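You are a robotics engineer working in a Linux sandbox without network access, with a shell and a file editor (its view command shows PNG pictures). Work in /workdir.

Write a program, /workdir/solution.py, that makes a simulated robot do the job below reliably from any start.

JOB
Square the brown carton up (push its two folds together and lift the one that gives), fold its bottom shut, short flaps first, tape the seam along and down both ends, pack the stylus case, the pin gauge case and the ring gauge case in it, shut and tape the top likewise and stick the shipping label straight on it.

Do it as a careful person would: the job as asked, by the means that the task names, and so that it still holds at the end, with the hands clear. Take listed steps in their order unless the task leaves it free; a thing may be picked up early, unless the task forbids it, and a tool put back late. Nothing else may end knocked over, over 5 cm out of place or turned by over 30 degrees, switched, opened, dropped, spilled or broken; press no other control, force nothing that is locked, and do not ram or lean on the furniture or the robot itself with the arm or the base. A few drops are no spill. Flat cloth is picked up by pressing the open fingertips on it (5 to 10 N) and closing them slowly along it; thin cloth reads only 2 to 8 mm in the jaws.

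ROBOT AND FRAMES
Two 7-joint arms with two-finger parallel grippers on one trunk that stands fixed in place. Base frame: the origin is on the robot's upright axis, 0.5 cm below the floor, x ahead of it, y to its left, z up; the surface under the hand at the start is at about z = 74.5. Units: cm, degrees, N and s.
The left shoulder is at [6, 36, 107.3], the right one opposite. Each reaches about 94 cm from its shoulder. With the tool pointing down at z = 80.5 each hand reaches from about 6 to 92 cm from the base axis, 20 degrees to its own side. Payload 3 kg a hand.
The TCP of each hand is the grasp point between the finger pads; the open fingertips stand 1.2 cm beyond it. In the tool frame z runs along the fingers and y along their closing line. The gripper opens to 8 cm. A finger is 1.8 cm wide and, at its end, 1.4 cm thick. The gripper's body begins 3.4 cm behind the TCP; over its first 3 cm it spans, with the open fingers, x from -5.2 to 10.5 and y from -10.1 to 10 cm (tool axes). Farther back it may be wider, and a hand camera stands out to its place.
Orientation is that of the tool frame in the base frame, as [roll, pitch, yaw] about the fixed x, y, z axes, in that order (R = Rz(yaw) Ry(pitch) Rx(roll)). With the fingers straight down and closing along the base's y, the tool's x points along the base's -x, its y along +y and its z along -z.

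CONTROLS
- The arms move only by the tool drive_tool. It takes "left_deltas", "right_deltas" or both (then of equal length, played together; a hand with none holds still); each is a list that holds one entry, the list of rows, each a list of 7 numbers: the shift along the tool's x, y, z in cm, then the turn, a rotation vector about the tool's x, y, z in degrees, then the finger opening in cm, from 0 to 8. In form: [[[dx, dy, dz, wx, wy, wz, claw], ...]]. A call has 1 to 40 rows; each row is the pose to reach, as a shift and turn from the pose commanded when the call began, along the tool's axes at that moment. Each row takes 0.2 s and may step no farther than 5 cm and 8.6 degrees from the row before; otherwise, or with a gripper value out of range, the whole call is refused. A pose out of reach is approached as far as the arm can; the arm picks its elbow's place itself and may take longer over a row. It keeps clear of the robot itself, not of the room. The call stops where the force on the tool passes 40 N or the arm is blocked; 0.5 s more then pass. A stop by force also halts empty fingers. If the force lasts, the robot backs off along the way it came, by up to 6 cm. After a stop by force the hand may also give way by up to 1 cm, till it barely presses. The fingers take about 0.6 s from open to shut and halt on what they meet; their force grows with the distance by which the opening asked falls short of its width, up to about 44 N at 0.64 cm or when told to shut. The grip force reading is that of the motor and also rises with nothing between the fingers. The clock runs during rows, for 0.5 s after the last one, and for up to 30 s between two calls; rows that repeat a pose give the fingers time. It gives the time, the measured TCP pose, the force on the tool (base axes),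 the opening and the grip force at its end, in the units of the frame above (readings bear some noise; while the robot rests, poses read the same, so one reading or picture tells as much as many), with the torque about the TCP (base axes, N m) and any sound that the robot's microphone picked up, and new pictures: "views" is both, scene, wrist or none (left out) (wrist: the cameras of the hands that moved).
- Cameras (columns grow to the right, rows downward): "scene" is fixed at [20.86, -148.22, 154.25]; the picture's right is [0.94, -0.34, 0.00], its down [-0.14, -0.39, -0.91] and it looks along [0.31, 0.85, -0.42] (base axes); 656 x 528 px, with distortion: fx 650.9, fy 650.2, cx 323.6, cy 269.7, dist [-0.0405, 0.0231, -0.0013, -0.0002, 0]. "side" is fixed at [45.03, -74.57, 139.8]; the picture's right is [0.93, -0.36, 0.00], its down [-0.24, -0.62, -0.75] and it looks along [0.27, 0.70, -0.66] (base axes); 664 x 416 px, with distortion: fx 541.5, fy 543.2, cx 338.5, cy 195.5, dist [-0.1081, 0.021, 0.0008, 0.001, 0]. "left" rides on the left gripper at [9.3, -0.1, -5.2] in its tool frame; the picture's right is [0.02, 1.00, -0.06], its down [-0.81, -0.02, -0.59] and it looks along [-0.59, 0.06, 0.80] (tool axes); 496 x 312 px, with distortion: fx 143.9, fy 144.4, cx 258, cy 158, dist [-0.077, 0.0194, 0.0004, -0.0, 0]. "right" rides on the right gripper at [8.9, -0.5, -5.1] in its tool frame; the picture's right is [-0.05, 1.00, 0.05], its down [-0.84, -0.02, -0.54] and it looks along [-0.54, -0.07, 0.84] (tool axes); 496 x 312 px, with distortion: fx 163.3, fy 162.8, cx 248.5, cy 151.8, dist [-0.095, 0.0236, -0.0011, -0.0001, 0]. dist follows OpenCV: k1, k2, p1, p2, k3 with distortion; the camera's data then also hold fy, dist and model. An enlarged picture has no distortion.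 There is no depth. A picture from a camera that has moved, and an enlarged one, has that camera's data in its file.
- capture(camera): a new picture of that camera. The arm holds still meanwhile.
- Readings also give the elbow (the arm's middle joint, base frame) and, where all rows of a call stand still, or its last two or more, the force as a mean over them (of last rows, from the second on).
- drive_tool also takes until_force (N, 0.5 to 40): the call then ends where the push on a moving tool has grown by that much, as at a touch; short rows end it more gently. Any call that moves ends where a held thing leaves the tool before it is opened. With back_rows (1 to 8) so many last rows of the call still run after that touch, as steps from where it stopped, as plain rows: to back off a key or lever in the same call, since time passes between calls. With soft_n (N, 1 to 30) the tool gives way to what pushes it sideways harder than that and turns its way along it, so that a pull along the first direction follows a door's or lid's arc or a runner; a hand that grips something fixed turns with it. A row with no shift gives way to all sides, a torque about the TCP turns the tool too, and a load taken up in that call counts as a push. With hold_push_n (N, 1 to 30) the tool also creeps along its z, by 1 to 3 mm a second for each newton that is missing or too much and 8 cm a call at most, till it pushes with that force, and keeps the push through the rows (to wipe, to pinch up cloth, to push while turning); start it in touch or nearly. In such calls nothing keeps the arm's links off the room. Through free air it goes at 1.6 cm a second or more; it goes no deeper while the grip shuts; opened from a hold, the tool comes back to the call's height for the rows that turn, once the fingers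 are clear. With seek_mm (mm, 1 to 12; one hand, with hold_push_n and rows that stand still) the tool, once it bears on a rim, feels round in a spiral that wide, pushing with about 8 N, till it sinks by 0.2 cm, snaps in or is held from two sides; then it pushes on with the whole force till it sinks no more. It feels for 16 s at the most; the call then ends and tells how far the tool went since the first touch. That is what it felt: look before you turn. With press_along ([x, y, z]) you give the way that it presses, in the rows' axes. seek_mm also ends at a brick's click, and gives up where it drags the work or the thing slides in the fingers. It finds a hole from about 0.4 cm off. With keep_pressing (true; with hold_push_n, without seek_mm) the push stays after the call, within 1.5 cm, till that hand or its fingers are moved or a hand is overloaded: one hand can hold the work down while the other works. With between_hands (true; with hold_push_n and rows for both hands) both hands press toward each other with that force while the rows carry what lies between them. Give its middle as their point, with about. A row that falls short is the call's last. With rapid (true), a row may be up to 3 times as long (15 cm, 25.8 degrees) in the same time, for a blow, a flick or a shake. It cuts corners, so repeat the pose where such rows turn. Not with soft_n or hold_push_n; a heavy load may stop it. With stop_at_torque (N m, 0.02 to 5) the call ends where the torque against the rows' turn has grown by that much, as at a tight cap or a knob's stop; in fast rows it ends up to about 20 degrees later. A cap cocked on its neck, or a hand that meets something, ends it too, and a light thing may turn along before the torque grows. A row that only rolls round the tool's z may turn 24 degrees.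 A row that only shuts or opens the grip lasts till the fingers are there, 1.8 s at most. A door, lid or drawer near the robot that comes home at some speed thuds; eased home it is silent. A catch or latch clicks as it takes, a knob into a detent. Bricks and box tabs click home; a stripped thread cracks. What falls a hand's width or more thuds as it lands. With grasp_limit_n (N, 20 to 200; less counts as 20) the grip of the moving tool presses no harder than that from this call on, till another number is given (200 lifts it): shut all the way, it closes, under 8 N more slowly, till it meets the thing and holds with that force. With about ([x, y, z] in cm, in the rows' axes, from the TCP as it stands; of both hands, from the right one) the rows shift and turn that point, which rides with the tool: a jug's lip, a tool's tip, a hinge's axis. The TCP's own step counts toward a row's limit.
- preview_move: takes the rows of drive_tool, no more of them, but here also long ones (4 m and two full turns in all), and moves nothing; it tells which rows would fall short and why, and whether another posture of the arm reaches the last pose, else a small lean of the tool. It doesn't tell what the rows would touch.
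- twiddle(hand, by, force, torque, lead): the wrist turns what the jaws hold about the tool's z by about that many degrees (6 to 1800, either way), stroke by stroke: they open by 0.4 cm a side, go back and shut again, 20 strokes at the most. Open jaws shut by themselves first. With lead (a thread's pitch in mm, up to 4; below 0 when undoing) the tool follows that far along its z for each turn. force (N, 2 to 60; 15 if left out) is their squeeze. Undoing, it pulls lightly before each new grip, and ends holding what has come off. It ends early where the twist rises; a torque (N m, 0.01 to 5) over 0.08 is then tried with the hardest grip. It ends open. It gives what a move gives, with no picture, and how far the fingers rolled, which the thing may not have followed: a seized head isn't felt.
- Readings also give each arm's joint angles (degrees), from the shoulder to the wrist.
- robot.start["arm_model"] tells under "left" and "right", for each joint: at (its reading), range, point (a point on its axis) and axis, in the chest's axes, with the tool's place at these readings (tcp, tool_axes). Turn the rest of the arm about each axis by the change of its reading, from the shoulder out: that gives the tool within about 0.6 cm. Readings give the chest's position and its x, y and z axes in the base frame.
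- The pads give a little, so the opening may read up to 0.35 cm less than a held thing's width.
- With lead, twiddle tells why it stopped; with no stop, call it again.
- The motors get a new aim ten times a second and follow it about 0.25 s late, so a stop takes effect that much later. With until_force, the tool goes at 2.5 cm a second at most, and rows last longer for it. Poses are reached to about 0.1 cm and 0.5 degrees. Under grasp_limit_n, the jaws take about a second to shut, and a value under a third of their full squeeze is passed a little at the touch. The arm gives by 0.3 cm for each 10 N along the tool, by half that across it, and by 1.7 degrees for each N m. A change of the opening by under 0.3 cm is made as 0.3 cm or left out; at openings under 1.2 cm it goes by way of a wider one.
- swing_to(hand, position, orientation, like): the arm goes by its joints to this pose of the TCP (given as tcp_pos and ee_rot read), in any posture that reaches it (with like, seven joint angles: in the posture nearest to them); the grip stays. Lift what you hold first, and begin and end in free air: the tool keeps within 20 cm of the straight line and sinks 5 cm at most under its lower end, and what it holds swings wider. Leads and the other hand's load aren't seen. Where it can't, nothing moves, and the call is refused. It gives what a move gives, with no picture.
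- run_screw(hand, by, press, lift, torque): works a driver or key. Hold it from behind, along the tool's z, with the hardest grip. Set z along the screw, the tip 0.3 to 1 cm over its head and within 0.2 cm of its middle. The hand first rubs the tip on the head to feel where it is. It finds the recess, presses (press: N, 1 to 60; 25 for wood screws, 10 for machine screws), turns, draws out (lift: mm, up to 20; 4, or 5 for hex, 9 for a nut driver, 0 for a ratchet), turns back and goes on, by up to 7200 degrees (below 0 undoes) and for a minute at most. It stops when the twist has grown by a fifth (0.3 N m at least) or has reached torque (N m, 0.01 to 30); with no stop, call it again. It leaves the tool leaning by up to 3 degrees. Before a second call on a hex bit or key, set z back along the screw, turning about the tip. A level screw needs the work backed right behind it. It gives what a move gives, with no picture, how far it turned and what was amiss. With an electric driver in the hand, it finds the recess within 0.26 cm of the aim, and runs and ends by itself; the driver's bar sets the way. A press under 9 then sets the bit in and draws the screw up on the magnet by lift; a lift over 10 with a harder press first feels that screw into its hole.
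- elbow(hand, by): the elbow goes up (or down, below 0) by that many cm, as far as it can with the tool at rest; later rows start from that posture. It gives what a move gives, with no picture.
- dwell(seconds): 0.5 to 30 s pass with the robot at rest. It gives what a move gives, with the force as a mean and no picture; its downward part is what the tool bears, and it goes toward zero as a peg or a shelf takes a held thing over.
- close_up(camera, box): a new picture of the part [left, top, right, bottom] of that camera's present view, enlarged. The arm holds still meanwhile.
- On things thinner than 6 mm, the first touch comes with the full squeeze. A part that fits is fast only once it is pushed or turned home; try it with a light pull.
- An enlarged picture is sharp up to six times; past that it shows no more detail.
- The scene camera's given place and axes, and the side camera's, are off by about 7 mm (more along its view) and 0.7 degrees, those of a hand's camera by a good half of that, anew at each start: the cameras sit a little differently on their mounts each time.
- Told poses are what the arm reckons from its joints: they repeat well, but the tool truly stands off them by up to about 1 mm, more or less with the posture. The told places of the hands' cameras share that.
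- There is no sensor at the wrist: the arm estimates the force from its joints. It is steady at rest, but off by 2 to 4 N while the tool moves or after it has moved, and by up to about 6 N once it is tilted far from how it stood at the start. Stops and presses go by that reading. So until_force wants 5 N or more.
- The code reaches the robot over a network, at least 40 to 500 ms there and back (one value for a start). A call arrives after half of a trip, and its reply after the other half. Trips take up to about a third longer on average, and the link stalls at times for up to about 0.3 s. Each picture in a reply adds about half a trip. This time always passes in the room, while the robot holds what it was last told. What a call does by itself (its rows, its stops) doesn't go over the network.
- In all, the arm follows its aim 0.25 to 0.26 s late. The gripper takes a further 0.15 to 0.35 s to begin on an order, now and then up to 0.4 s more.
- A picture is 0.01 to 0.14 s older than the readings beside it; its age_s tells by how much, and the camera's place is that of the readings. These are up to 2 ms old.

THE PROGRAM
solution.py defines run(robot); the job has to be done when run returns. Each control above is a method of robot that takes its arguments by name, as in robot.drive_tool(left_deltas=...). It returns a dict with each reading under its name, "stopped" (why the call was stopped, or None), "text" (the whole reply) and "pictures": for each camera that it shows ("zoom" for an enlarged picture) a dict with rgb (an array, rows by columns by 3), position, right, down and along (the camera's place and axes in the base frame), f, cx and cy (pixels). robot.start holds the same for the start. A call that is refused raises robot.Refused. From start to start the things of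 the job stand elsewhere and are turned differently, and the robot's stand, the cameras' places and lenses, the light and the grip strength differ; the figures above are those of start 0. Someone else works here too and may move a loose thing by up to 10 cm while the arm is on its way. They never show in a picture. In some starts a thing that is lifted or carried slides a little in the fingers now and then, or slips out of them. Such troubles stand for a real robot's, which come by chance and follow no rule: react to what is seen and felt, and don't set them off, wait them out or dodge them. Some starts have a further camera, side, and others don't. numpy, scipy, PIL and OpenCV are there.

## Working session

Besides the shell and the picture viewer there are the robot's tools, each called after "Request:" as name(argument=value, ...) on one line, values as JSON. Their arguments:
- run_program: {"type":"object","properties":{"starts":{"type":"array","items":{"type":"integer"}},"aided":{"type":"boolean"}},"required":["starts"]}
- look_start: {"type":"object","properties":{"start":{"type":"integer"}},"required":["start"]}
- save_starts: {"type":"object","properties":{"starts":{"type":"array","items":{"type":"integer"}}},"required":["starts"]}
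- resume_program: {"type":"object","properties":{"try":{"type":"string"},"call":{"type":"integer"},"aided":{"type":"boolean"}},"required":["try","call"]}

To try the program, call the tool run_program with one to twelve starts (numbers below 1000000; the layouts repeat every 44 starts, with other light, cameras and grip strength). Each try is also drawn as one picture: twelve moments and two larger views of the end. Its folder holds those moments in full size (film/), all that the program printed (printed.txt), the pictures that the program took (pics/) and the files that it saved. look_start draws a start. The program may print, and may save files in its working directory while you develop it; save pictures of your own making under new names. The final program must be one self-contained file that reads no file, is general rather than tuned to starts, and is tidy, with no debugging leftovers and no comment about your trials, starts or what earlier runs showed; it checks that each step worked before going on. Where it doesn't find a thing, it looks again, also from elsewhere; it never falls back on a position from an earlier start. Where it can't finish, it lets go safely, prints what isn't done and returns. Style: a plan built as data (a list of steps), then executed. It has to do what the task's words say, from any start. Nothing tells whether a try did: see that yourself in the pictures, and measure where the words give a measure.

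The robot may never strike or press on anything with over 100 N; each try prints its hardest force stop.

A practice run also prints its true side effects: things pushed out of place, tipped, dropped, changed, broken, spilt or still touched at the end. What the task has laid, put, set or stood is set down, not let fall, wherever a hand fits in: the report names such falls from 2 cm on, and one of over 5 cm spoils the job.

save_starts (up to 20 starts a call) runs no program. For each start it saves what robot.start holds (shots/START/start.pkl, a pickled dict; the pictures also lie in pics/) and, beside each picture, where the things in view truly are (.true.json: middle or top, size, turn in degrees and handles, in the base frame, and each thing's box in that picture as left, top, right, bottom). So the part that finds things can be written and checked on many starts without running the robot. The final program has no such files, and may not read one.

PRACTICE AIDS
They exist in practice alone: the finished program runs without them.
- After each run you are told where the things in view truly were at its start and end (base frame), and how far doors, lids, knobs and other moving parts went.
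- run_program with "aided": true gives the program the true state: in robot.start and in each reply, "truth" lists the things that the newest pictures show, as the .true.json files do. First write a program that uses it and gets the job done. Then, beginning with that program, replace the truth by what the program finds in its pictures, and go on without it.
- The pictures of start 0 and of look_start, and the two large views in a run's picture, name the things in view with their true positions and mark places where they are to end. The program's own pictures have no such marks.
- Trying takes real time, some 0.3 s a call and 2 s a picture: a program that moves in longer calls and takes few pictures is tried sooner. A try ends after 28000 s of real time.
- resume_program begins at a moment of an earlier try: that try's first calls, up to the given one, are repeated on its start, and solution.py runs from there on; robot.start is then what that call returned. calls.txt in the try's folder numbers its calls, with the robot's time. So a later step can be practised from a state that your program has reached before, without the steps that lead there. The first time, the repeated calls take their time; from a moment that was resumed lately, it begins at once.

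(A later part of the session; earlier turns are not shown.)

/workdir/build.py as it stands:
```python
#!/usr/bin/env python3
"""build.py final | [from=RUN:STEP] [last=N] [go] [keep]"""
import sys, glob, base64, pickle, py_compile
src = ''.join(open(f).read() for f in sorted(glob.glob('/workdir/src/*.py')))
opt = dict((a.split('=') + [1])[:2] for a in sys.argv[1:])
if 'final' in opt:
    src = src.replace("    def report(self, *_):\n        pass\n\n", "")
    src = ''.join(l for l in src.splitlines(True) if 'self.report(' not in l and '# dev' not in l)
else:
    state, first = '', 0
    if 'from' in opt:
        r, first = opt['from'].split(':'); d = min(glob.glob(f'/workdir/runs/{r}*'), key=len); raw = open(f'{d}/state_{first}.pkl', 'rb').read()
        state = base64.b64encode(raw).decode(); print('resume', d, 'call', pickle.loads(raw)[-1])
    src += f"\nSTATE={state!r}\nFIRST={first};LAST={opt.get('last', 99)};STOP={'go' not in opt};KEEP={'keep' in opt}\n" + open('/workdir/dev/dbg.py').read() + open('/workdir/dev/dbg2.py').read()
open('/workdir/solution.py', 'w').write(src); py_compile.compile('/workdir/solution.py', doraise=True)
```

View /tmp/m.png

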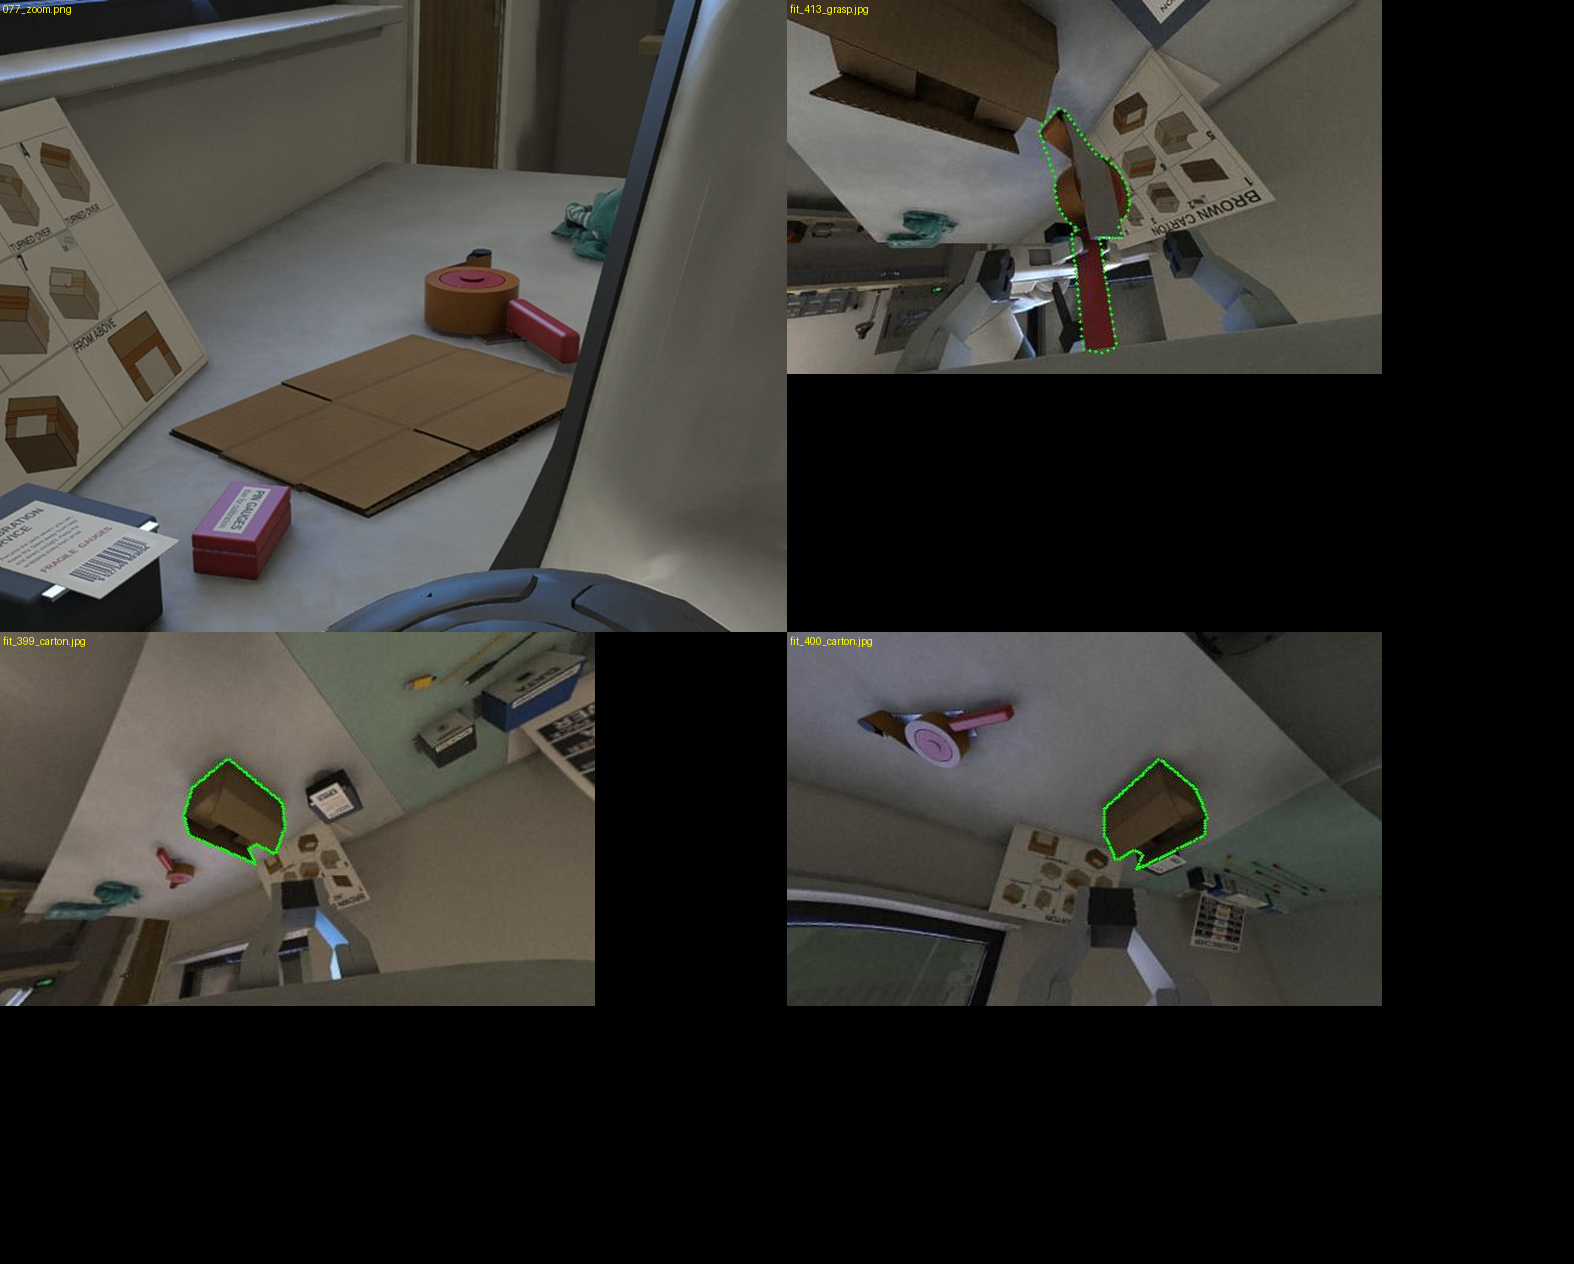

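```bash
cd /workdir && ./build.py go && python3 dev/dry.py 122_start38 2>&1 | tail -3 | cut -c1-200; rm -rf /tmp/src_133; cp -r src /tmp/src_133
```

```text
dry run done
```

Request:
run_program(starts=[113,111,119,120,121,122,123,125,126,127,132,133])

```text
start 113: the program ran to its end; ended at 1138 s after 437 calls; force stops 1, the hardest at 40 N; side effects: none; picture: runs/133_start113/film.png
truly, at the start (base frame, cm): brown carton middle [62.0, -30.7, 75.2], turned -123.0 degrees; stylus case middle [55.2, -8.5, 76.4], turned 59.0 degrees; brown carton inside top [58.2, -28.3, 82.2], turned -123.0 degrees; pin gauge case middle [70.7, -10.8, 76.6], turned 136.0 degrees; ring gauge case middle [51.6, 10.0, 76.7], turned 138.0 degrees; shipping label middle [77.3, 6.3, 82.5], turned -117.0 degrees; brown carton back bottom flap middle [47.3, -37.7, 76.0], turned to 0.0 degrees (shut 90.0, open 0.0); brown carton right bottom flap middle [46.2, -40.0, 75.4], turned to -0.0 degrees (shut 90.0, open 0.0); brown carton back wall middle [54.6, -42.3, 76.0], turned to 178.0 degrees (shut 90.0, open 0.0); brown carton front bottom flap middle [54.7, -26.0, 75.2], turned to 0.0 degrees (shut 90.0, open 0.0); brown carton left bottom flap middle [56.4, -24.1, 75.8], turned to 0.0 degrees (shut 90.0, open 0.0); brown carton left wall middle [63.3, -28.5, 75.8], turned to 2.0 degrees (shut 90.0, open 0.0); brown carton back top flap middle [61.8, -46.9, 76.0], turned to 0.0 degrees (shut 90.0, open 0.0); yellow lead plug middle [64.4, 26.9, 75.7], turned -160.0 degrees; brown carton front top flap middle [69.2, -35.3, 75.2], turned to 0.0 degrees (shut 90.0, open 0.0); brown carton left top flap middle [70.3, -33.0, 75.8], turned to 0.0 degrees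 (shut 90.0, open 0.0)
truly, at the end (base frame, cm): brown carton middle [49.1, 5.3, 80.3], turned 6.0 degrees; stylus case middle [55.3, -1.4, 77.1], turned -87.0 degrees; brown carton inside top [49.8, -1.8, 75.8], turned 6.0 degrees; pin gauge case middle [44.8, -4.3, 77.3], turned -77.0 degrees; ring gauge case middle [50.3, 0.4, 78.4], turned -177.0 degrees; shipping label middle [49.7, -3.9, 85.6], turned -85.0 degrees; brown carton front top flap middle [49.5, 1.8, 85.4], turned to 90.3 degrees (shut 90.0, open 0.0); brown carton back top flap middle [50.2, -5.3, 85.4], turned to 90.3 degrees (shut 90.0, open 0.0); brown carton left top flap middle [43.8, -2.4, 85.0], turned to 90.0 degrees (shut 90.0, open 0.0); brown carton back wall middle [50.6, -8.8, 80.3], turned to 90.3 degrees (shut 90.0, open 0.0); brown carton right top flap middle [55.9, -1.1, 85.0], turned to 90.0 degrees (shut 90.0, open 0.0); brown carton left wall middle [40.3, -2.8, 80.3], turned to 89.7 degrees (shut 90.0, open 0.0)
truly, parts that move: brown carton back bottom flap turns from 90 (shut) to 0 (open) degrees: 0 at the start, -0.3 to 90.3 on the way, 90 at the end; brown carton right bottom flap turns from 90 (shut) to 0 (open) degrees: -0 at the start, -4.2 to 109.6 on the way, 89.8 at the end; brown carton back wall turns from 90 (shut) to 0 (open) degrees: 178 at the start, 45.2 to 178 on the way, 90.3 at the end; brown carton front bottom flap turns from 90 (shut) to 0 (open) degrees: 0 at the start, -1.6 to 90.4 on the way, 90 at the end; brown carton left bottom flap turns from 90 (shut) to 0 (open) degrees: 0 at the start, 0 to 109.7 on the way, 89.7 at the end; brown carton left wall turns from 90 (shut) to 0 (open) degrees: 2 at the start, 2 to 134.8 on the way, 89.7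 at the end; brown carton back top flap turns from 90 (shut) to 0 (open) degrees: 0 at the start, -137.2 to 90.5 on the way, 90.3 at the end; brown carton front top flap turns from 90 (shut) to 0 (open) degrees: 0 at the start, -137.8 to 90.4 on the way, 90.3 at the end

start 111: the program ran to its end; ended at 1156 s after 490 calls; force stops 0; side effects: none; picture: runs/133_start111/film.png
truly, at the start (base frame, cm): brown carton middle [62.7, -23.7, 74.5], turned -130.0 degrees; stylus case middle [70.0, -4.7, 75.6], turned -153.0 degrees; brown carton inside top [59.4, -21.0, 81.3], turned -130.0 degrees; pin gauge case middle [55.8, 17.5, 75.8], turned 160.0 degrees; ring gauge case middle [59.0, 4.0, 75.9], turned -70.0 degrees; shipping label middle [82.3, 19.3, 81.8], turned -59.0 degrees; brown carton back bottom flap middle [47.8, -28.6, 75.3], turned to 0.0 degrees (shut 90.0, open 0.0); brown carton right bottom flap middle [45.8, -31.7, 74.7], turned to -0.0 degrees (shut 90.0, open 0.0); brown carton back wall middle [54.2, -33.9, 75.3], turned to 178.0 degrees (shut 90.0, open 0.0); brown carton right wall middle [51.8, -36.7, 74.7], turned to 2.0 degrees (shut 90.0, open 0.0); brown carton back top flap middle [60.5, -39.2, 75.3], turned to 0.0 degrees (shut 90.0, open 0.0); brown carton right top flap middle [57.9, -41.8, 74.7], turned to -0.0 degrees (shut 90.0, open 0.0); brown carton front bottom flap middle [56.3, -18.4, 74.5], turned to 0.0 degrees (shut 90.0, open 0.0); brown carton left bottom flap middle [59.0, -15.8, 75.1], turned to 0.0 degrees (shut 90.0, open 0.0); brown carton left wall middle [65.0, -20.9, 75.1], turned to 2.0 degrees (shut 90.0, open 0.0); brown carton front top flap middle [69.0, -29.0, 74.5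], turned to 0.0 degrees (shut 90.0, open 0.0)
truly, at the end (base frame, cm): brown carton middle [60.0, -12.5, 79.4], turned -180.0 degrees; stylus case middle [65.3, -5.0, 76.3], turned -90.0 degrees; brown carton inside top [60.0, -5.6, 75.1], turned -180.0 degrees; pin gauge case middle [55.1, -6.6, 76.5], turned 93.0 degrees; ring gauge case middle [60.4, -5.6, 76.2], turned -177.0 degrees; shipping label middle [59.0, -7.8, 84.4], turned -88.0 degrees; brown carton back top flap middle [59.9, -2.2, 84.2], turned to 90.2 degrees (shut 90.0, open 0.0); brown carton right top flap middle [52.9, -5.7, 83.8], turned to 89.9 degrees (shut 90.0, open 0.0); brown carton front top flap middle [60.0, -9.1, 84.2], turned to 90.3 degrees (shut 90.0, open 0.0); brown carton back wall middle [59.9, 1.2, 79.4], turned to 90.3 degrees (shut 90.0, open 0.0)
truly, parts that move: brown carton back bottom flap turns from 90 (shut) to 0 (open) degrees: 0 at the start, 0 to 90.3 on the way, 90 at the end; brown carton right bottom flap turns from 90 (shut) to 0 (open) degrees: -0 at the start, -4.4 to 109.7 on the way, 89.6 at the end; brown carton back wall turns from 90 (shut) to 0 (open) degrees: 178 at the start, 45 to 178 on the way, 90.3 at the end; brown carton right wall turns from 90 (shut) to 0 (open) degrees: 2 at the start, 2 to 135 on the way, 89.7 at the end; brown carton back top flap turns from 90 (shut) to 0 (open) degrees: 0 at the start, -139.3 to 90.4 on the way, 90.2 at the end; brown carton right top flap turns from 90 (shut) to 0 (open) degrees: -0 at the start, -136.5 to 109.5 on the way, 89.9 at the end; brown carton front bottom flap turns from 90 (shut) to 0 (open) degrees: 0 at the start, -0.9 to 90.4 on the way, 90 at the end; brown carton left bottom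 flap turns from 90 (shut) to 0 (open) degrees: 0 at the start, 0 to 104.1 on the way, 89.6 at the end
Could not survey the bench: the label feeder is not to be seen.

start 119: the program ran to its end; ended at 1112 s after 483 calls; force stops 2, the hardest at 40 N; side effects: none; picture: runs/133_start119/film.png
truly, at the start (base frame, cm): brown carton middle [54.2, 6.5, 74.2], turned -78.0 degrees; stylus case middle [74.1, 18.9, 75.3], turned 115.0 degrees; brown carton inside top [50.5, 5.8, 80.8], turned -78.0 degrees; pin gauge case middle [78.9, 7.7, 75.5], turned -72.0 degrees; ring gauge case middle [53.0, 27.6, 75.6], turned 178.0 degrees; shipping label middle [87.7, 26.3, 81.6], turned -90.0 degrees; brown carton right top flap middle [64.5, -6.8, 74.5], turned to -0.0 degrees (shut 90.0, open 0.0); brown carton back top flap middle [64.4, -4.5, 75.1], turned to 0.0 degrees (shut 90.0, open 0.0); brown carton right wall middle [57.3, -8.3, 74.5], turned to 2.0 degrees (shut 90.0, open 0.0); brown carton back wall middle [56.8, -6.0, 75.1], turned to 178.0 degrees (shut 90.0, open 0.0); brown carton right bottom flap middle [50.1, -9.8, 74.5], turned to -0.0 degrees (shut 90.0, open 0.0); brown carton back bottom flap middle [49.3, -7.6, 75.1], turned to 0.0 degrees (shut 90.0, open 0.0); yellow lead plug middle [63.5, 49.8, 74.8], turned 147.0 degrees; red tape gun middle [76.9, -37.4, 77.0], turned -32.0 degrees; brown carton left wall middle [53.8, 8.8, 74.8], turned to 2.0 degrees (shut 90.0, open 0.0); brown carton left bottom flap middle [46.6, 7.3, 74.8], turned to 0.0 degrees (shut 90.0, open 0.0)
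truly, at the end (base frame, cm): brown carton middle [61.6, -16.9, 78.7], turned -168.0 degrees; stylus case middle [65.2, -9.7, 76.0], turned -79.0 degrees; brown carton inside top [60.2, -10.4, 74.8], turned -168.0 degrees; pin gauge case middle [55.8, -11.1, 76.2], turned 103.0 degrees; ring gauge case middle [60.2, -8.1, 76.2], turned 13.0 degrees; shipping label middle [60.6, -12.0, 83.3], turned -78.0 degrees; brown carton right top flap middle [54.7, -11.6, 82.7], turned to 90.0 degrees (shut 90.0, open 0.0); brown carton back top flap middle [59.5, -7.2, 83.1], turned to 90.3 degrees (shut 90.0, open 0.0); brown carton front top flap middle [60.9, -13.7, 83.1], turned to 90.3 degrees (shut 90.0, open 0.0); brown carton back wall middle [58.8, -4.0, 78.7], turned to 90.2 degrees (shut 90.0, open 0.0); brown carton right wall middle [51.5, -12.3, 78.7], turned to 89.8 degrees (shut 90.0, open 0.0)
truly, parts that move: brown carton right top flap turns from 90 (shut) to 0 (open) degrees: -0 at the start, -80.4 to 109.9 on the way, 90 at the end; brown carton back top flap turns from 90 (shut) to 0 (open) degrees: 0 at the start, -82 to 90.4 on the way, 90.3 at the end; brown carton right wall turns from 90 (shut) to 0 (open) degrees: 2 at the start, 2 to 89.8 on the way, 89.8 at the end; brown carton back wall turns from 90 (shut) to 0 (open) degrees: 178 at the start, 90.2 to 178 on the way, 90.2 at the end; brown carton right bottom flap turns from 90 (shut) to 0 (open) degrees: -0 at the start, -0 to 89.8 on the way, 89.6 at the end; brown carton back bottom flap turns from 90 (shut) to 0 (open) degrees: 0 at the start, 0 to 90.2 on the way, 90 at the end; brown carton left wall turns from 90 (shut) to 0 (open) degrees: 2 at the start, 2 to 89.8 on the way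, 89.8 at the end; brown carton left bottom flap turns from 90 (shut) to 0 (open) degrees: 0 at the start, 0 to 89.8 on the way, 89.6 at the end
Could not clear room for the work: stopped in row 16 (left hand): the held thing left the tool; the commanded pose is now the measured one.
Could not tape the top: stopped in row 1 (right hand): the force on the tool passed its limit at 40 N (the readings are from after the stop); the commanded pose is now the measured one.

start 120: the program ran to its end; ended at 1256 s after 453 calls; force stops 0; side effects: none; picture: runs/133_start120/film.png
truly, at the start (base frame, cm): brown carton middle [62.0, -24.6, 73.8], turned -82.0 degrees; stylus case middle [48.1, -5.1, 74.9], turned 143.0 degrees; brown carton inside top [58.3, -25.1, 81.5], turned -82.0 degrees; pin gauge case middle [70.7, 15.7, 75.1], turned -97.0 degrees; ring gauge case middle [77.0, 0.3, 75.2], turned 95.0 degrees; shipping label middle [82.8, 13.3, 81.2], turned -124.0 degrees; brown carton left bottom flap middle [54.0, -23.8, 74.5], turned to 0.0 degrees (shut 90.0, open 0.0); brown carton left wall middle [61.7, -22.7, 74.5], turned to 2.0 degrees (shut 90.0, open 0.0); brown carton back bottom flap middle [56.0, -40.6, 74.7], turned to 0.0 degrees (shut 90.0, open 0.0); brown carton front bottom flap middle [53.9, -25.8, 73.8], turned to 0.0 degrees (shut 90.0, open 0.0); brown carton back wall middle [64.1, -39.5, 74.7], turned to 178.0 degrees (shut 90.0, open 0.0); brown carton right bottom flap middle [56.7, -42.5, 74.1], turned to -0.0 degrees (shut 90.0, open 0.0); brown carton left top flap middle [69.4, -21.6, 74.5], turned to 0.0 degrees (shut 90.0, open 0.0); brown carton back top flap middle [72.2, -38.3, 74.7], turned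 to 0.0 degrees (shut 90.0, open 0.0); brown carton front top flap middle [70.1, -23.5, 73.8], turned to 0.0 degrees (shut 90.0, open 0.0); green lead plug middle [68.3, 54.2, 74.3], turned 178.0 degrees
truly, at the end (base frame, cm): brown carton middle [61.3, -16.9, 78.2], turned -172.0 degrees; stylus case middle [64.9, -7.9, 75.6], turned -82.0 degrees; brown carton inside top [60.2, -9.3, 74.4], turned -172.0 degrees; pin gauge case middle [55.8, -9.5, 75.8], turned 98.0 degrees; ring gauge case middle [61.2, -12.6, 75.9], turned 9.0 degrees; shipping label middle [60.3, -12.0, 82.7], turned -81.0 degrees; brown carton back top flap middle [59.5, -5.5, 82.6], turned to 90.2 degrees (shut 90.0, open 0.0); brown carton right top flap middle [54.4, -10.2, 82.2], turned to 90.0 degrees (shut 90.0, open 0.0); brown carton front top flap middle [60.8, -13.2, 82.5], turned to 90.3 degrees (shut 90.0, open 0.0); brown carton back wall middle [59.0, -1.7, 78.2], turned to 90.4 degrees (shut 90.0, open 0.0)
truly, parts that move: brown carton left bottom flap turns from 90 (shut) to 0 (open) degrees: 0 at the start, 0 to 106.7 on the way, 89.7 at the end; brown carton left wall turns from 90 (shut) to 0 (open) degrees: 2 at the start, 2 to 132.2 on the way, 89.6 at the end; brown carton back bottom flap turns from 90 (shut) to 0 (open) degrees: 0 at the start, -1.1 to 90.3 on the way, 90 at the end; brown carton front bottom flap turns from 90 (shut) to 0 (open) degrees: 0 at the start, -1.4 to 90.3 on the way, 90 at the end; brown carton back wall turns from 90 (shut) to 0 (open) degrees: 178 at the start, 47.8 to 178 on the way, 90.4 at the end; brown carton right bottom flap turns from 90 (shut) to 0 (open) degrees: -0 at the start, -3.7 to 106.7 on the way, 89.7 at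 the end; brown carton left top flap turns from 90 (shut) to 0 (open) degrees: 0 at the start, -140.2 to 109.2 on the way, 90 at the end; brown carton back top flap turns from 90 (shut) to 0 (open) degrees: 0 at the start, -139.9 to 90.3 on the way, 90.2 at the end

start 121: the program ran to its end; ended at 974 s after 408 calls; force stops 2, the hardest at 40 N; side effects: none; picture: runs/133_start121/film.png
truly, at the start (base frame, cm): brown carton middle [69.5, -10.8, 75.2], turned -101.0 degrees; stylus case middle [60.0, 10.5, 76.3], turned -168.0 degrees; brown carton inside top [65.3, -10.1, 83.1], turned -101.0 degrees; pin gauge case middle [82.0, 3.1, 76.5], turned -82.0 degrees; ring gauge case middle [73.3, 24.8, 76.6], turned 123.0 degrees; shipping label middle [90.4, 15.1, 82.5], turned -73.0 degrees; brown carton back wall middle [66.6, -26.0, 76.1], turned to 178.0 degrees (shut 90.0, open 0.0); brown carton right wall middle [66.4, -27.4, 75.4], turned to 2.0 degrees (shut 90.0, open 0.0); brown carton back bottom flap middle [58.0, -24.4, 76.1], turned to 0.0 degrees (shut 90.0, open 0.0); brown carton right bottom flap middle [58.1, -25.8, 75.4], turned to -0.0 degrees (shut 90.0, open 0.0); brown carton back top flap middle [75.3, -27.6, 76.1], turned to 0.0 degrees (shut 90.0, open 0.0); brown carton right top flap middle [74.7, -28.9, 75.4], turned to -0.0 degrees (shut 90.0, open 0.0); brown carton left wall middle [69.7, -9.5, 75.8], turned to 2.0 degrees (shut 90.0, open 0.0); brown carton front bottom flap middle [60.8, -9.2, 75.2], turned to 0.0 degrees (shut 90.0, open 0.0); brown carton left bottom flap middle [61.5, -8.0, 75.8], turned to 0.0 degrees (shut 90.0, open 0.0); brown carton front top flap middle [78.1,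 -12.4, 75.2], turned to 0.0 degrees (shut 90.0, open 0.0)
truly, at the end (base frame, cm): brown carton middle [61.3, -14.1, 80.0], turned -174.0 degrees; stylus case middle [65.2, -3.9, 77.0], turned -86.0 degrees; brown carton inside top [60.5, -6.3, 75.8], turned -174.0 degrees; pin gauge case middle [55.8, -4.1, 77.2], turned 95.0 degrees; ring gauge case middle [60.8, -4.1, 77.3], turned 7.0 degrees; shipping label middle [60.7, -9.1, 85.1], turned -85.0 degrees; brown carton back top flap middle [60.1, -2.3, 84.9], turned to 90.2 degrees (shut 90.0, open 0.0); brown carton front top flap middle [60.9, -10.2, 84.9], turned to 90.2 degrees (shut 90.0, open 0.0); brown carton right top flap middle [55.2, -6.8, 84.5], turned to 89.9 degrees (shut 90.0, open 0.0); brown carton back wall middle [59.7, 1.6, 80.0], turned to 90.3 degrees (shut 90.0, open 0.0)
truly, parts that move: brown carton back wall turns from 90 (shut) to 0 (open) degrees: 178 at the start, 45 to 178 on the way, 90.3 at the end; brown carton right wall turns from 90 (shut) to 0 (open) degrees: 2 at the start, 2 to 135 on the way, 89.7 at the end; brown carton back bottom flap turns from 90 (shut) to 0 (open) degrees: 0 at the start, -0.4 to 90.3 on the way, 90 at the end; brown carton right bottom flap turns from 90 (shut) to 0 (open) degrees: -0 at the start, -3.6 to 107 on the way, 89.7 at the end; brown carton back top flap turns from 90 (shut) to 0 (open) degrees: 0 at the start, -139.3 to 90.3 on the way, 90.2 at the end; brown carton right top flap turns from 90 (shut) to 0 (open) degrees: -0 at the start, -139.3 to 109 on the way, 89.9 at the end; brown carton left wall turns from 90 (shut) to 0 (open) degrees: 2 at the start, 2 to 135 on the way, 89.7 at the end; brown carton front bottom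 flap turns from 90 (shut) to 0 (open) degrees: 0 at the start, -1.3 to 90.3 on the way, 90 at the end

start 122: the program ran to its end; ended at 1154 s after 450 calls; force stops 0; side effects: none; picture: runs/133_start122/film.png
truly, at the start (base frame, cm): brown carton middle [68.5, -20.6, 74.3], turned -83.0 degrees; stylus case middle [77.5, 2.4, 75.4], turned -160.0 degrees; brown carton inside top [64.0, -21.1, 81.9], turned -83.0 degrees; pin gauge case middle [57.6, -1.3, 75.6], turned 126.0 degrees; ring gauge case middle [44.0, 6.7, 75.7], turned 157.0 degrees; shipping label middle [70.9, 17.5, 81.6], turned -111.0 degrees; brown carton left bottom flap middle [59.8, -19.9, 74.9], turned to 0.0 degrees (shut 90.0, open 0.0); brown carton back bottom flap middle [61.5, -36.5, 75.2], turned to 0.0 degrees (shut 90.0, open 0.0); brown carton front bottom flap middle [59.7, -21.7, 74.3], turned to 0.0 degrees (shut 90.0, open 0.0); brown carton right bottom flap middle [62.1, -38.2, 74.6], turned to -0.0 degrees (shut 90.0, open 0.0); brown carton left wall middle [68.3, -18.9, 74.9], turned to 2.0 degrees (shut 90.0, open 0.0); brown carton back wall middle [70.3, -35.4, 75.2], turned to 178.0 degrees (shut 90.0, open 0.0); label feeder middle [73.4, 16.5, 77.9], turned -111.0 degrees; brown carton right wall middle [70.5, -37.2, 74.6], turned to 2.0 degrees (shut 90.0, open 0.0); yellow lead plug middle [60.6, 39.2, 74.8], turned -138.0 degrees; red tape gun middle [57.4, -56.4, 77.0], turned -20.0 degrees
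truly, at the end (base frame, cm): brown carton middle [57.8, -2.5, 79.4], turned 15.0 degrees; stylus case middle [64.6, -9.2, 76.1], turned -76.0 degrees; brown carton inside top [59.7, -9.9, 74.9], turned 15.0 degrees; pin gauge case middle [54.9, -9.9, 76.3], turned -76.0 degrees; ring gauge case middle [60.5, -11.1, 76.4], turned -166.0 degrees; shipping label middle [60.4, -12.5, 84.7], turned -76.0 degrees; brown carton front top flap middle [58.7, -6.2, 84.5], turned to 90.2 degrees (shut 90.0, open 0.0); brown carton left top flap middle [54.3, -11.3, 84.2], turned to 90.0 degrees (shut 90.0, open 0.0); brown carton back top flap middle [60.7, -13.6, 84.5], turned to 90.3 degrees (shut 90.0, open 0.0); brown carton left wall middle [50.6, -12.3, 79.4], turned to 89.8 degrees (shut 90.0, open 0.0)
truly, parts that move: brown carton left bottom flap turns from 90 (shut) to 0 (open) degrees: 0 at the start, 0 to 107.6 on the way, 89.7 at the end; brown carton back bottom flap turns from 90 (shut) to 0 (open) degrees: 0 at the start, -0.5 to 90.3 on the way, 90 at the end; brown carton front bottom flap turns from 90 (shut) to 0 (open) degrees: 0 at the start, -1.8 to 90.3 on the way, 90 at the end; brown carton right bottom flap turns from 90 (shut) to 0 (open) degrees: -0 at the start, -3.4 to 110.1 on the way, 89.7 at the end; brown carton left wall turns from 90 (shut) to 0 (open) degrees: 2 at the start, 2 to 135 on the way, 89.8 at the end; brown carton back wall turns from 90 (shut) to 0 (open) degrees: 178 at the start, 45 to 178 on the way, 90.2 at the end; brown carton right wall turns from 90 (shut) to 0 (open) degrees: 2 at the start, 2 to 135 on the way, 89.8 at the end; brown carton back top flap turns from 90 (shut) to 0 (open) degrees: 0 at the start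, -137.1 to 90.3 on the way, 90.3 at the end

start 123: the program ran to its end; ended at 1259 s after 494 calls; force stops 0; side effects: none; picture: runs/133_start123/film.png
truly, at the start (base frame, cm): brown carton middle [64.1, -25.1, 74.8], turned -100.0 degrees; stylus case middle [46.3, -12.2, 76.0], turned -147.0 degrees; brown carton inside top [60.3, -24.4, 82.7], turned -100.0 degrees; pin gauge case middle [65.9, -8.7, 76.2], turned -29.0 degrees; ring gauge case middle [59.7, 6.9, 76.3], turned -78.0 degrees; shipping label middle [81.5, 3.2, 82.2], turned -108.0 degrees; brown carton back bottom flap middle [53.1, -38.8, 75.7], turned to 0.0 degrees (shut 90.0, open 0.0); brown carton right bottom flap middle [53.2, -40.4, 75.1], turned to -0.0 degrees (shut 90.0, open 0.0); brown carton back wall middle [61.3, -40.3, 75.7], turned to 178.0 degrees (shut 90.0, open 0.0); brown carton front bottom flap middle [55.8, -23.6, 74.8], turned to 0.0 degrees (shut 90.0, open 0.0); brown carton left bottom flap middle [56.5, -22.2, 75.5], turned to 0.0 degrees (shut 90.0, open 0.0); brown carton left wall middle [64.3, -23.6, 75.5], turned to 2.0 degrees (shut 90.0, open 0.0); brown carton back top flap middle [69.6, -41.8, 75.7], turned to 0.0 degrees (shut 90.0, open 0.0); brown carton left top flap middle [72.2, -25.0, 75.5], turned to 0.0 degrees (shut 90.0, open 0.0); brown carton front top flap middle [72.3, -26.6, 74.8], turned to 0.0 degrees (shut 90.0, open 0.0); red tape gun middle [63.6, -59.0, 77.5], turned 20.0 degrees
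truly, at the end (base frame, cm): brown carton middle [55.7, -15.7, 79.3], turned 175.0 degrees; stylus case middle [61.7, -7.4, 76.7], turned 84.0 degrees; brown carton inside top [56.3, -7.9, 75.4], turned 175.0 degrees; pin gauge case middle [51.4, -9.7, 76.9], turned 85.0 degrees; ring gauge case middle [57.1, -6.2, 77.0], turned -4.0 degrees; shipping label middle [55.7, -10.9, 83.9], turned -95.0 degrees; brown carton front top flap middle [56.0, -11.8, 83.7], turned to 90.3 degrees (shut 90.0, open 0.0); brown carton back top flap middle [56.6, -3.9, 83.7], turned to 90.2 degrees (shut 90.0, open 0.0); brown carton right top flap middle [50.8, -7.4, 83.3], turned to 90.0 degrees (shut 90.0, open 0.0); brown carton back wall middle [57.0, 0.0, 79.3], turned to 90.1 degrees (shut 90.0, open 0.0)
truly, parts that move: brown carton back bottom flap turns from 90 (shut) to 0 (open) degrees: 0 at the start, 0 to 90.3 on the way, 90 at the end; brown carton right bottom flap turns from 90 (shut) to 0 (open) degrees: -0 at the start, -3.4 to 109.6 on the way, 89.7 at the end; brown carton back wall turns from 90 (shut) to 0 (open) degrees: 178 at the start, 45 to 178 on the way, 90.1 at the end; brown carton front bottom flap turns from 90 (shut) to 0 (open) degrees: 0 at the start, -1.3 to 90.3 on the way, 90 at the end; brown carton left bottom flap turns from 90 (shut) to 0 (open) degrees: 0 at the start, 0 to 109.9 on the way, 89.7 at the end; brown carton left wall turns from 90 (shut) to 0 (open) degrees: 2 at the start, 2 to 135 on the way, 89.9 at the end; brown carton back top flap turns from 90 (shut) to 0 (open) degrees: 0 at the start, -138.6 to 90.3 on the way, 90.2 at the end; brown carton left top flap turns from 90 (shut) to 0 (open) degrees: 0 at the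 start, -140.3 to 108 on the way, 90 at the end
Could not clear room for the work: stopped in row 21 (left hand): the held thing left the tool; the commanded pose is now the measured one.
Could not tape the bottom: stopped in row 5 (right hand): the held thing left the tool; the commanded pose is now the measured one.

start 125: the program ran to its end; ended at 1036 s after 438 calls; force stops 0; side effects: none; picture: runs/133_start125/film.png
truly, at the start (base frame, cm): brown carton middle [61.3, -5.5, 73.8], turned -109.0 degrees; stylus case middle [69.6, 13.3, 74.8], turned 2.0 degrees; brown carton inside top [57.0, -4.0, 81.4], turned -109.0 degrees; pin gauge case middle [57.9, 15.8, 75.0], turned 77.0 degrees; ring gauge case middle [67.7, 29.5, 75.1], turned 171.0 degrees; shipping label middle [81.4, 29.3, 81.1], turned -49.0 degrees; brown carton back top flap middle [64.8, -22.4, 74.7], turned to 0.0 degrees (shut 90.0, open 0.0); brown carton front top flap middle [69.7, -8.4, 73.8], turned to 0.0 degrees (shut 90.0, open 0.0); brown carton left top flap middle [70.1, -5.9, 74.4], turned to 0.0 degrees (shut 90.0, open 0.0); brown carton back wall middle [56.4, -19.5, 74.7], turned to 178.0 degrees (shut 90.0, open 0.0); brown carton left wall middle [62.1, -3.1, 74.4], turned to 2.0 degrees (shut 90.0, open 0.0); red tape gun middle [77.8, -34.3, 76.5], turned 56.0 degrees; brown carton back bottom flap middle [48.0, -16.5, 74.7], turned to 0.0 degrees (shut 90.0, open 0.0); brown carton left bottom flap middle [54.0, -0.3, 74.4], turned to 0.0 degrees (shut 90.0, open 0.0); brown carton front bottom flap middle [52.9, -2.5, 73.8], turned to 0.0 degrees (shut 90.0, open 0.0); brown carton right bottom flap middle [47.5, -19.0, 74.0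], turned to -0.0 degrees (shut 90.0, open 0.0)
truly, at the end (base frame, cm): brown carton middle [60.5, -13.6, 78.9], turned -177.0 degrees; stylus case middle [64.7, -4.1, 75.6], turned 95.0 degrees; brown carton inside top [60.1, -6.0, 74.4], turned -177.0 degrees; pin gauge case middle [54.9, -7.7, 75.8], turned 90.0 degrees; ring gauge case middle [60.1, -6.0, 75.7], turned 3.0 degrees; shipping label middle [59.5, -8.8, 84.2], turned -87.0 degrees; brown carton back top flap middle [59.8, -2.2, 84.0], turned to 90.2 degrees (shut 90.0, open 0.0); brown carton front top flap middle [60.3, -9.8, 84.0], turned to 90.2 degrees (shut 90.0, open 0.0); brown carton right top flap middle [53.8, -6.4, 83.6], turned to 89.9 degrees (shut 90.0, open 0.0); brown carton back wall middle [59.6, 1.6, 78.9], turned to 90.3 degrees (shut 90.0, open 0.0)
truly, parts that move: brown carton back top flap turns from 90 (shut) to 0 (open) degrees: 0 at the start, -139.5 to 90.3 on the way, 90.2 at the end; brown carton front top flap turns from 90 (shut) to 0 (open) degrees: 0 at the start, -137.8 to 90.3 on the way, 90.2 at the end; brown carton left top flap turns from 90 (shut) to 0 (open) degrees: 0 at the start, -141.1 to 107.7 on the way, 89.9 at the end; brown carton back wall turns from 90 (shut) to 0 (open) degrees: 178 at the start, 45 to 178 on the way, 90.3 at the end; brown carton left wall turns from 90 (shut) to 0 (open) degrees: 2 at the start, 2 to 135 on the way, 89.7 at the end; brown carton back bottom flap turns from 90 (shut) to 0 (open) degrees: 0 at the start, 0 to 90.3 on the way, 90 at the end; brown carton left bottom flap turns from 90 (shut) to 0 (open) degrees: 0 at the start, 0 to 108.1 on the way, 89.7 at the end; brown carton front bottom flap turns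 from 90 (shut) to 0 (open) degrees: 0 at the start, -0.1 to 90.3 on the way, 90 at the end
Could not tape the bottom: stopped in row 4 (right hand): the held thing left the tool; the commanded pose is now the measured one.

start 126: the program ran to its end; ended at 981 s after 416 calls; force stops 0; side effects: none; picture: runs/133_start126/film.png
truly, at the start (base frame, cm): brown carton middle [75.7, 2.2, 73.7], turned -141.0 degrees; stylus case middle [59.0, 36.3, 74.7], turned 102.0 degrees; brown carton inside top [73.2, 5.2, 81.0], turned -141.0 degrees; pin gauge case middle [58.7, 23.0, 74.9], turned 16.0 degrees; ring gauge case middle [69.8, 28.6, 75.0], turned 28.0 degrees; shipping label middle [74.6, 41.7, 81.0], turned -72.0 degrees; brown carton right wall middle [62.9, -8.3, 73.9], turned to 2.0 degrees (shut 90.0, open 0.0); brown carton back wall middle [64.6, -6.9, 74.5], turned to 178.0 degrees (shut 90.0, open 0.0); brown carton right bottom flap middle [57.9, -2.2, 73.9], turned to -0.0 degrees (shut 90.0, open 0.0); brown carton back bottom flap middle [59.4, -0.5, 74.5], turned to 0.0 degrees (shut 90.0, open 0.0); brown carton back top flap middle [69.8, -13.3, 74.5], turned to 0.0 degrees (shut 90.0, open 0.0); red tape gun middle [74.5, -22.6, 76.4], turned 36.0 degrees; yellow lead plug middle [59.1, 58.7, 74.2], turned -174.0 degrees; brown carton front bottom flap middle [70.5, 8.5, 73.7], turned to 0.0 degrees (shut 90.0, open 0.0); brown carton left wall middle [77.4, 3.5, 74.3], turned to 2.0 degrees (shut 90.0, open 0.0); brown carton left bottom flap middle [72.5, 9.6, 74.3], turned to 0.0 degrees (shut 90.0, open 0.0)
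truly, at the end (base frame, cm): brown carton middle [53.5, 2.9, 78.2], turned 21.0 degrees; stylus case middle [62.1, -3.0, 75.4], turned -78.0 degrees; brown carton inside top [56.1, -4.0, 74.3], turned 21.0 degrees; pin gauge case middle [51.2, -5.0, 75.6], turned 111.0 degrees; shipping label middle [56.5, -6.4, 83.0], turned -70.0 degrees; brown carton left top flap middle [50.6, -6.1, 82.4], turned to 89.9 degrees (shut 90.0, open 0.0); brown carton front top flap middle [54.8, -0.5, 82.8], turned to 90.2 degrees (shut 90.0, open 0.0); brown carton back top flap middle [57.4, -7.5, 82.8], turned to 90.2 degrees (shut 90.0, open 0.0); brown carton left wall middle [47.1, -7.4, 78.2], turned to 89.9 degrees (shut 90.0, open 0.0)
truly, parts that move: brown carton right wall turns from 90 (shut) to 0 (open) degrees: 2 at the start, 2 to 89.9 on the way, 89.9 at the end; brown carton back wall turns from 90 (shut) to 0 (open) degrees: 178 at the start, 45.6 to 178 on the way, 90.1 at the end; brown carton right bottom flap turns from 90 (shut) to 0 (open) degrees: -0 at the start, -3.8 to 105.5 on the way, 89.7 at the end; brown carton back bottom flap turns from 90 (shut) to 0 (open) degrees: 0 at the start, -1.3 to 90.3 on the way, 90 at the end; brown carton back top flap turns from 90 (shut) to 0 (open) degrees: 0 at the start, -135.8 to 90.3 on the way, 90.2 at the end; brown carton front bottom flap turns from 90 (shut) to 0 (open) degrees: 0 at the start, 0 to 90.3 on the way, 90 at the end; brown carton left wall turns from 90 (shut) to 0 (open) degrees: 2 at the start, 2 to 134.4 on the way, 89.9 at the end; brown carton left bottom flap turns from 90 (shut) to 0 (open) degrees: 0 at the start, 0 to 107.9 on the way, 89.7 at the end
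Could not stand it bottom up: a pose is out of reach.

start 127: the program ran to its end; ended at 1323 s after 570 calls; force stops 1, the hardest at 40 N; side effects: none; picture: runs/133_start127/film.png
truly, at the start (base frame, cm): brown carton middle [67.2, -35.2, 73.5], turned -97.0 degrees; stylus case middle [48.9, -14.2, 74.5], turned 157.0 degrees; brown carton inside top [63.4, -34.7, 80.7], turned -97.0 degrees; pin gauge case middle [78.1, -19.0, 74.7], turned -177.0 degrees; ring gauge case middle [48.0, 3.0, 74.8], turned 26.0 degrees; shipping label middle [80.2, -5.9, 80.8], turned -97.0 degrees; label feeder middle [82.8, -6.2, 77.0], turned -97.0 degrees; brown carton back bottom flap middle [57.4, -48.2, 74.3], turned to 0.0 degrees (shut 90.0, open 0.0); brown carton right bottom flap middle [57.4, -51.6, 73.7], turned to -0.0 degrees (shut 90.0, open 0.0); brown carton front bottom flap middle [59.2, -34.2, 73.5], turned to 0.0 degrees (shut 90.0, open 0.0); brown carton left bottom flap middle [60.0, -30.9, 74.1], turned to 0.0 degrees (shut 90.0, open 0.0); brown carton back wall middle [65.4, -49.2, 74.3], turned to 178.0 degrees (shut 90.0, open 0.0); brown carton right wall middle [65.0, -52.6, 73.7], turned to 2.0 degrees (shut 90.0, open 0.0); yellow lead plug middle [69.8, 25.3, 74.0], turned 126.0 degrees; brown carton left wall middle [67.6, -31.9, 74.1], turned to 2.0 degrees (shut 90.0, open 0.0); red tape gun middle [53.9, -67.6, 76.2], turned 6.0 degrees
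truly, at the end (base frame, cm): brown carton middle [48.2, -24.9, 77.9], turned -180.0 degrees; stylus case middle [53.6, -18.5, 75.2], turned 91.0 degrees; brown carton inside top [48.2, -17.6, 74.1], turned -180.0 degrees; pin gauge case middle [43.0, -19.6, 75.4], turned 89.0 degrees; ring gauge case middle [48.6, -13.7, 75.2], turned 90.0 degrees; shipping label middle [46.9, -20.0, 82.5], turned -90.0 degrees; brown carton back top flap middle [48.2, -14.0, 82.3], turned to 90.2 degrees (shut 90.0, open 0.0); brown carton front top flap middle [48.2, -21.3, 82.3], turned to 90.3 degrees (shut 90.0, open 0.0); brown carton right top flap middle [41.2, -17.6, 82.0], turned to 90.0 degrees (shut 90.0, open 0.0); brown carton back wall middle [48.1, -10.4, 77.9], turned to 90.3 degrees (shut 90.0, open 0.0)
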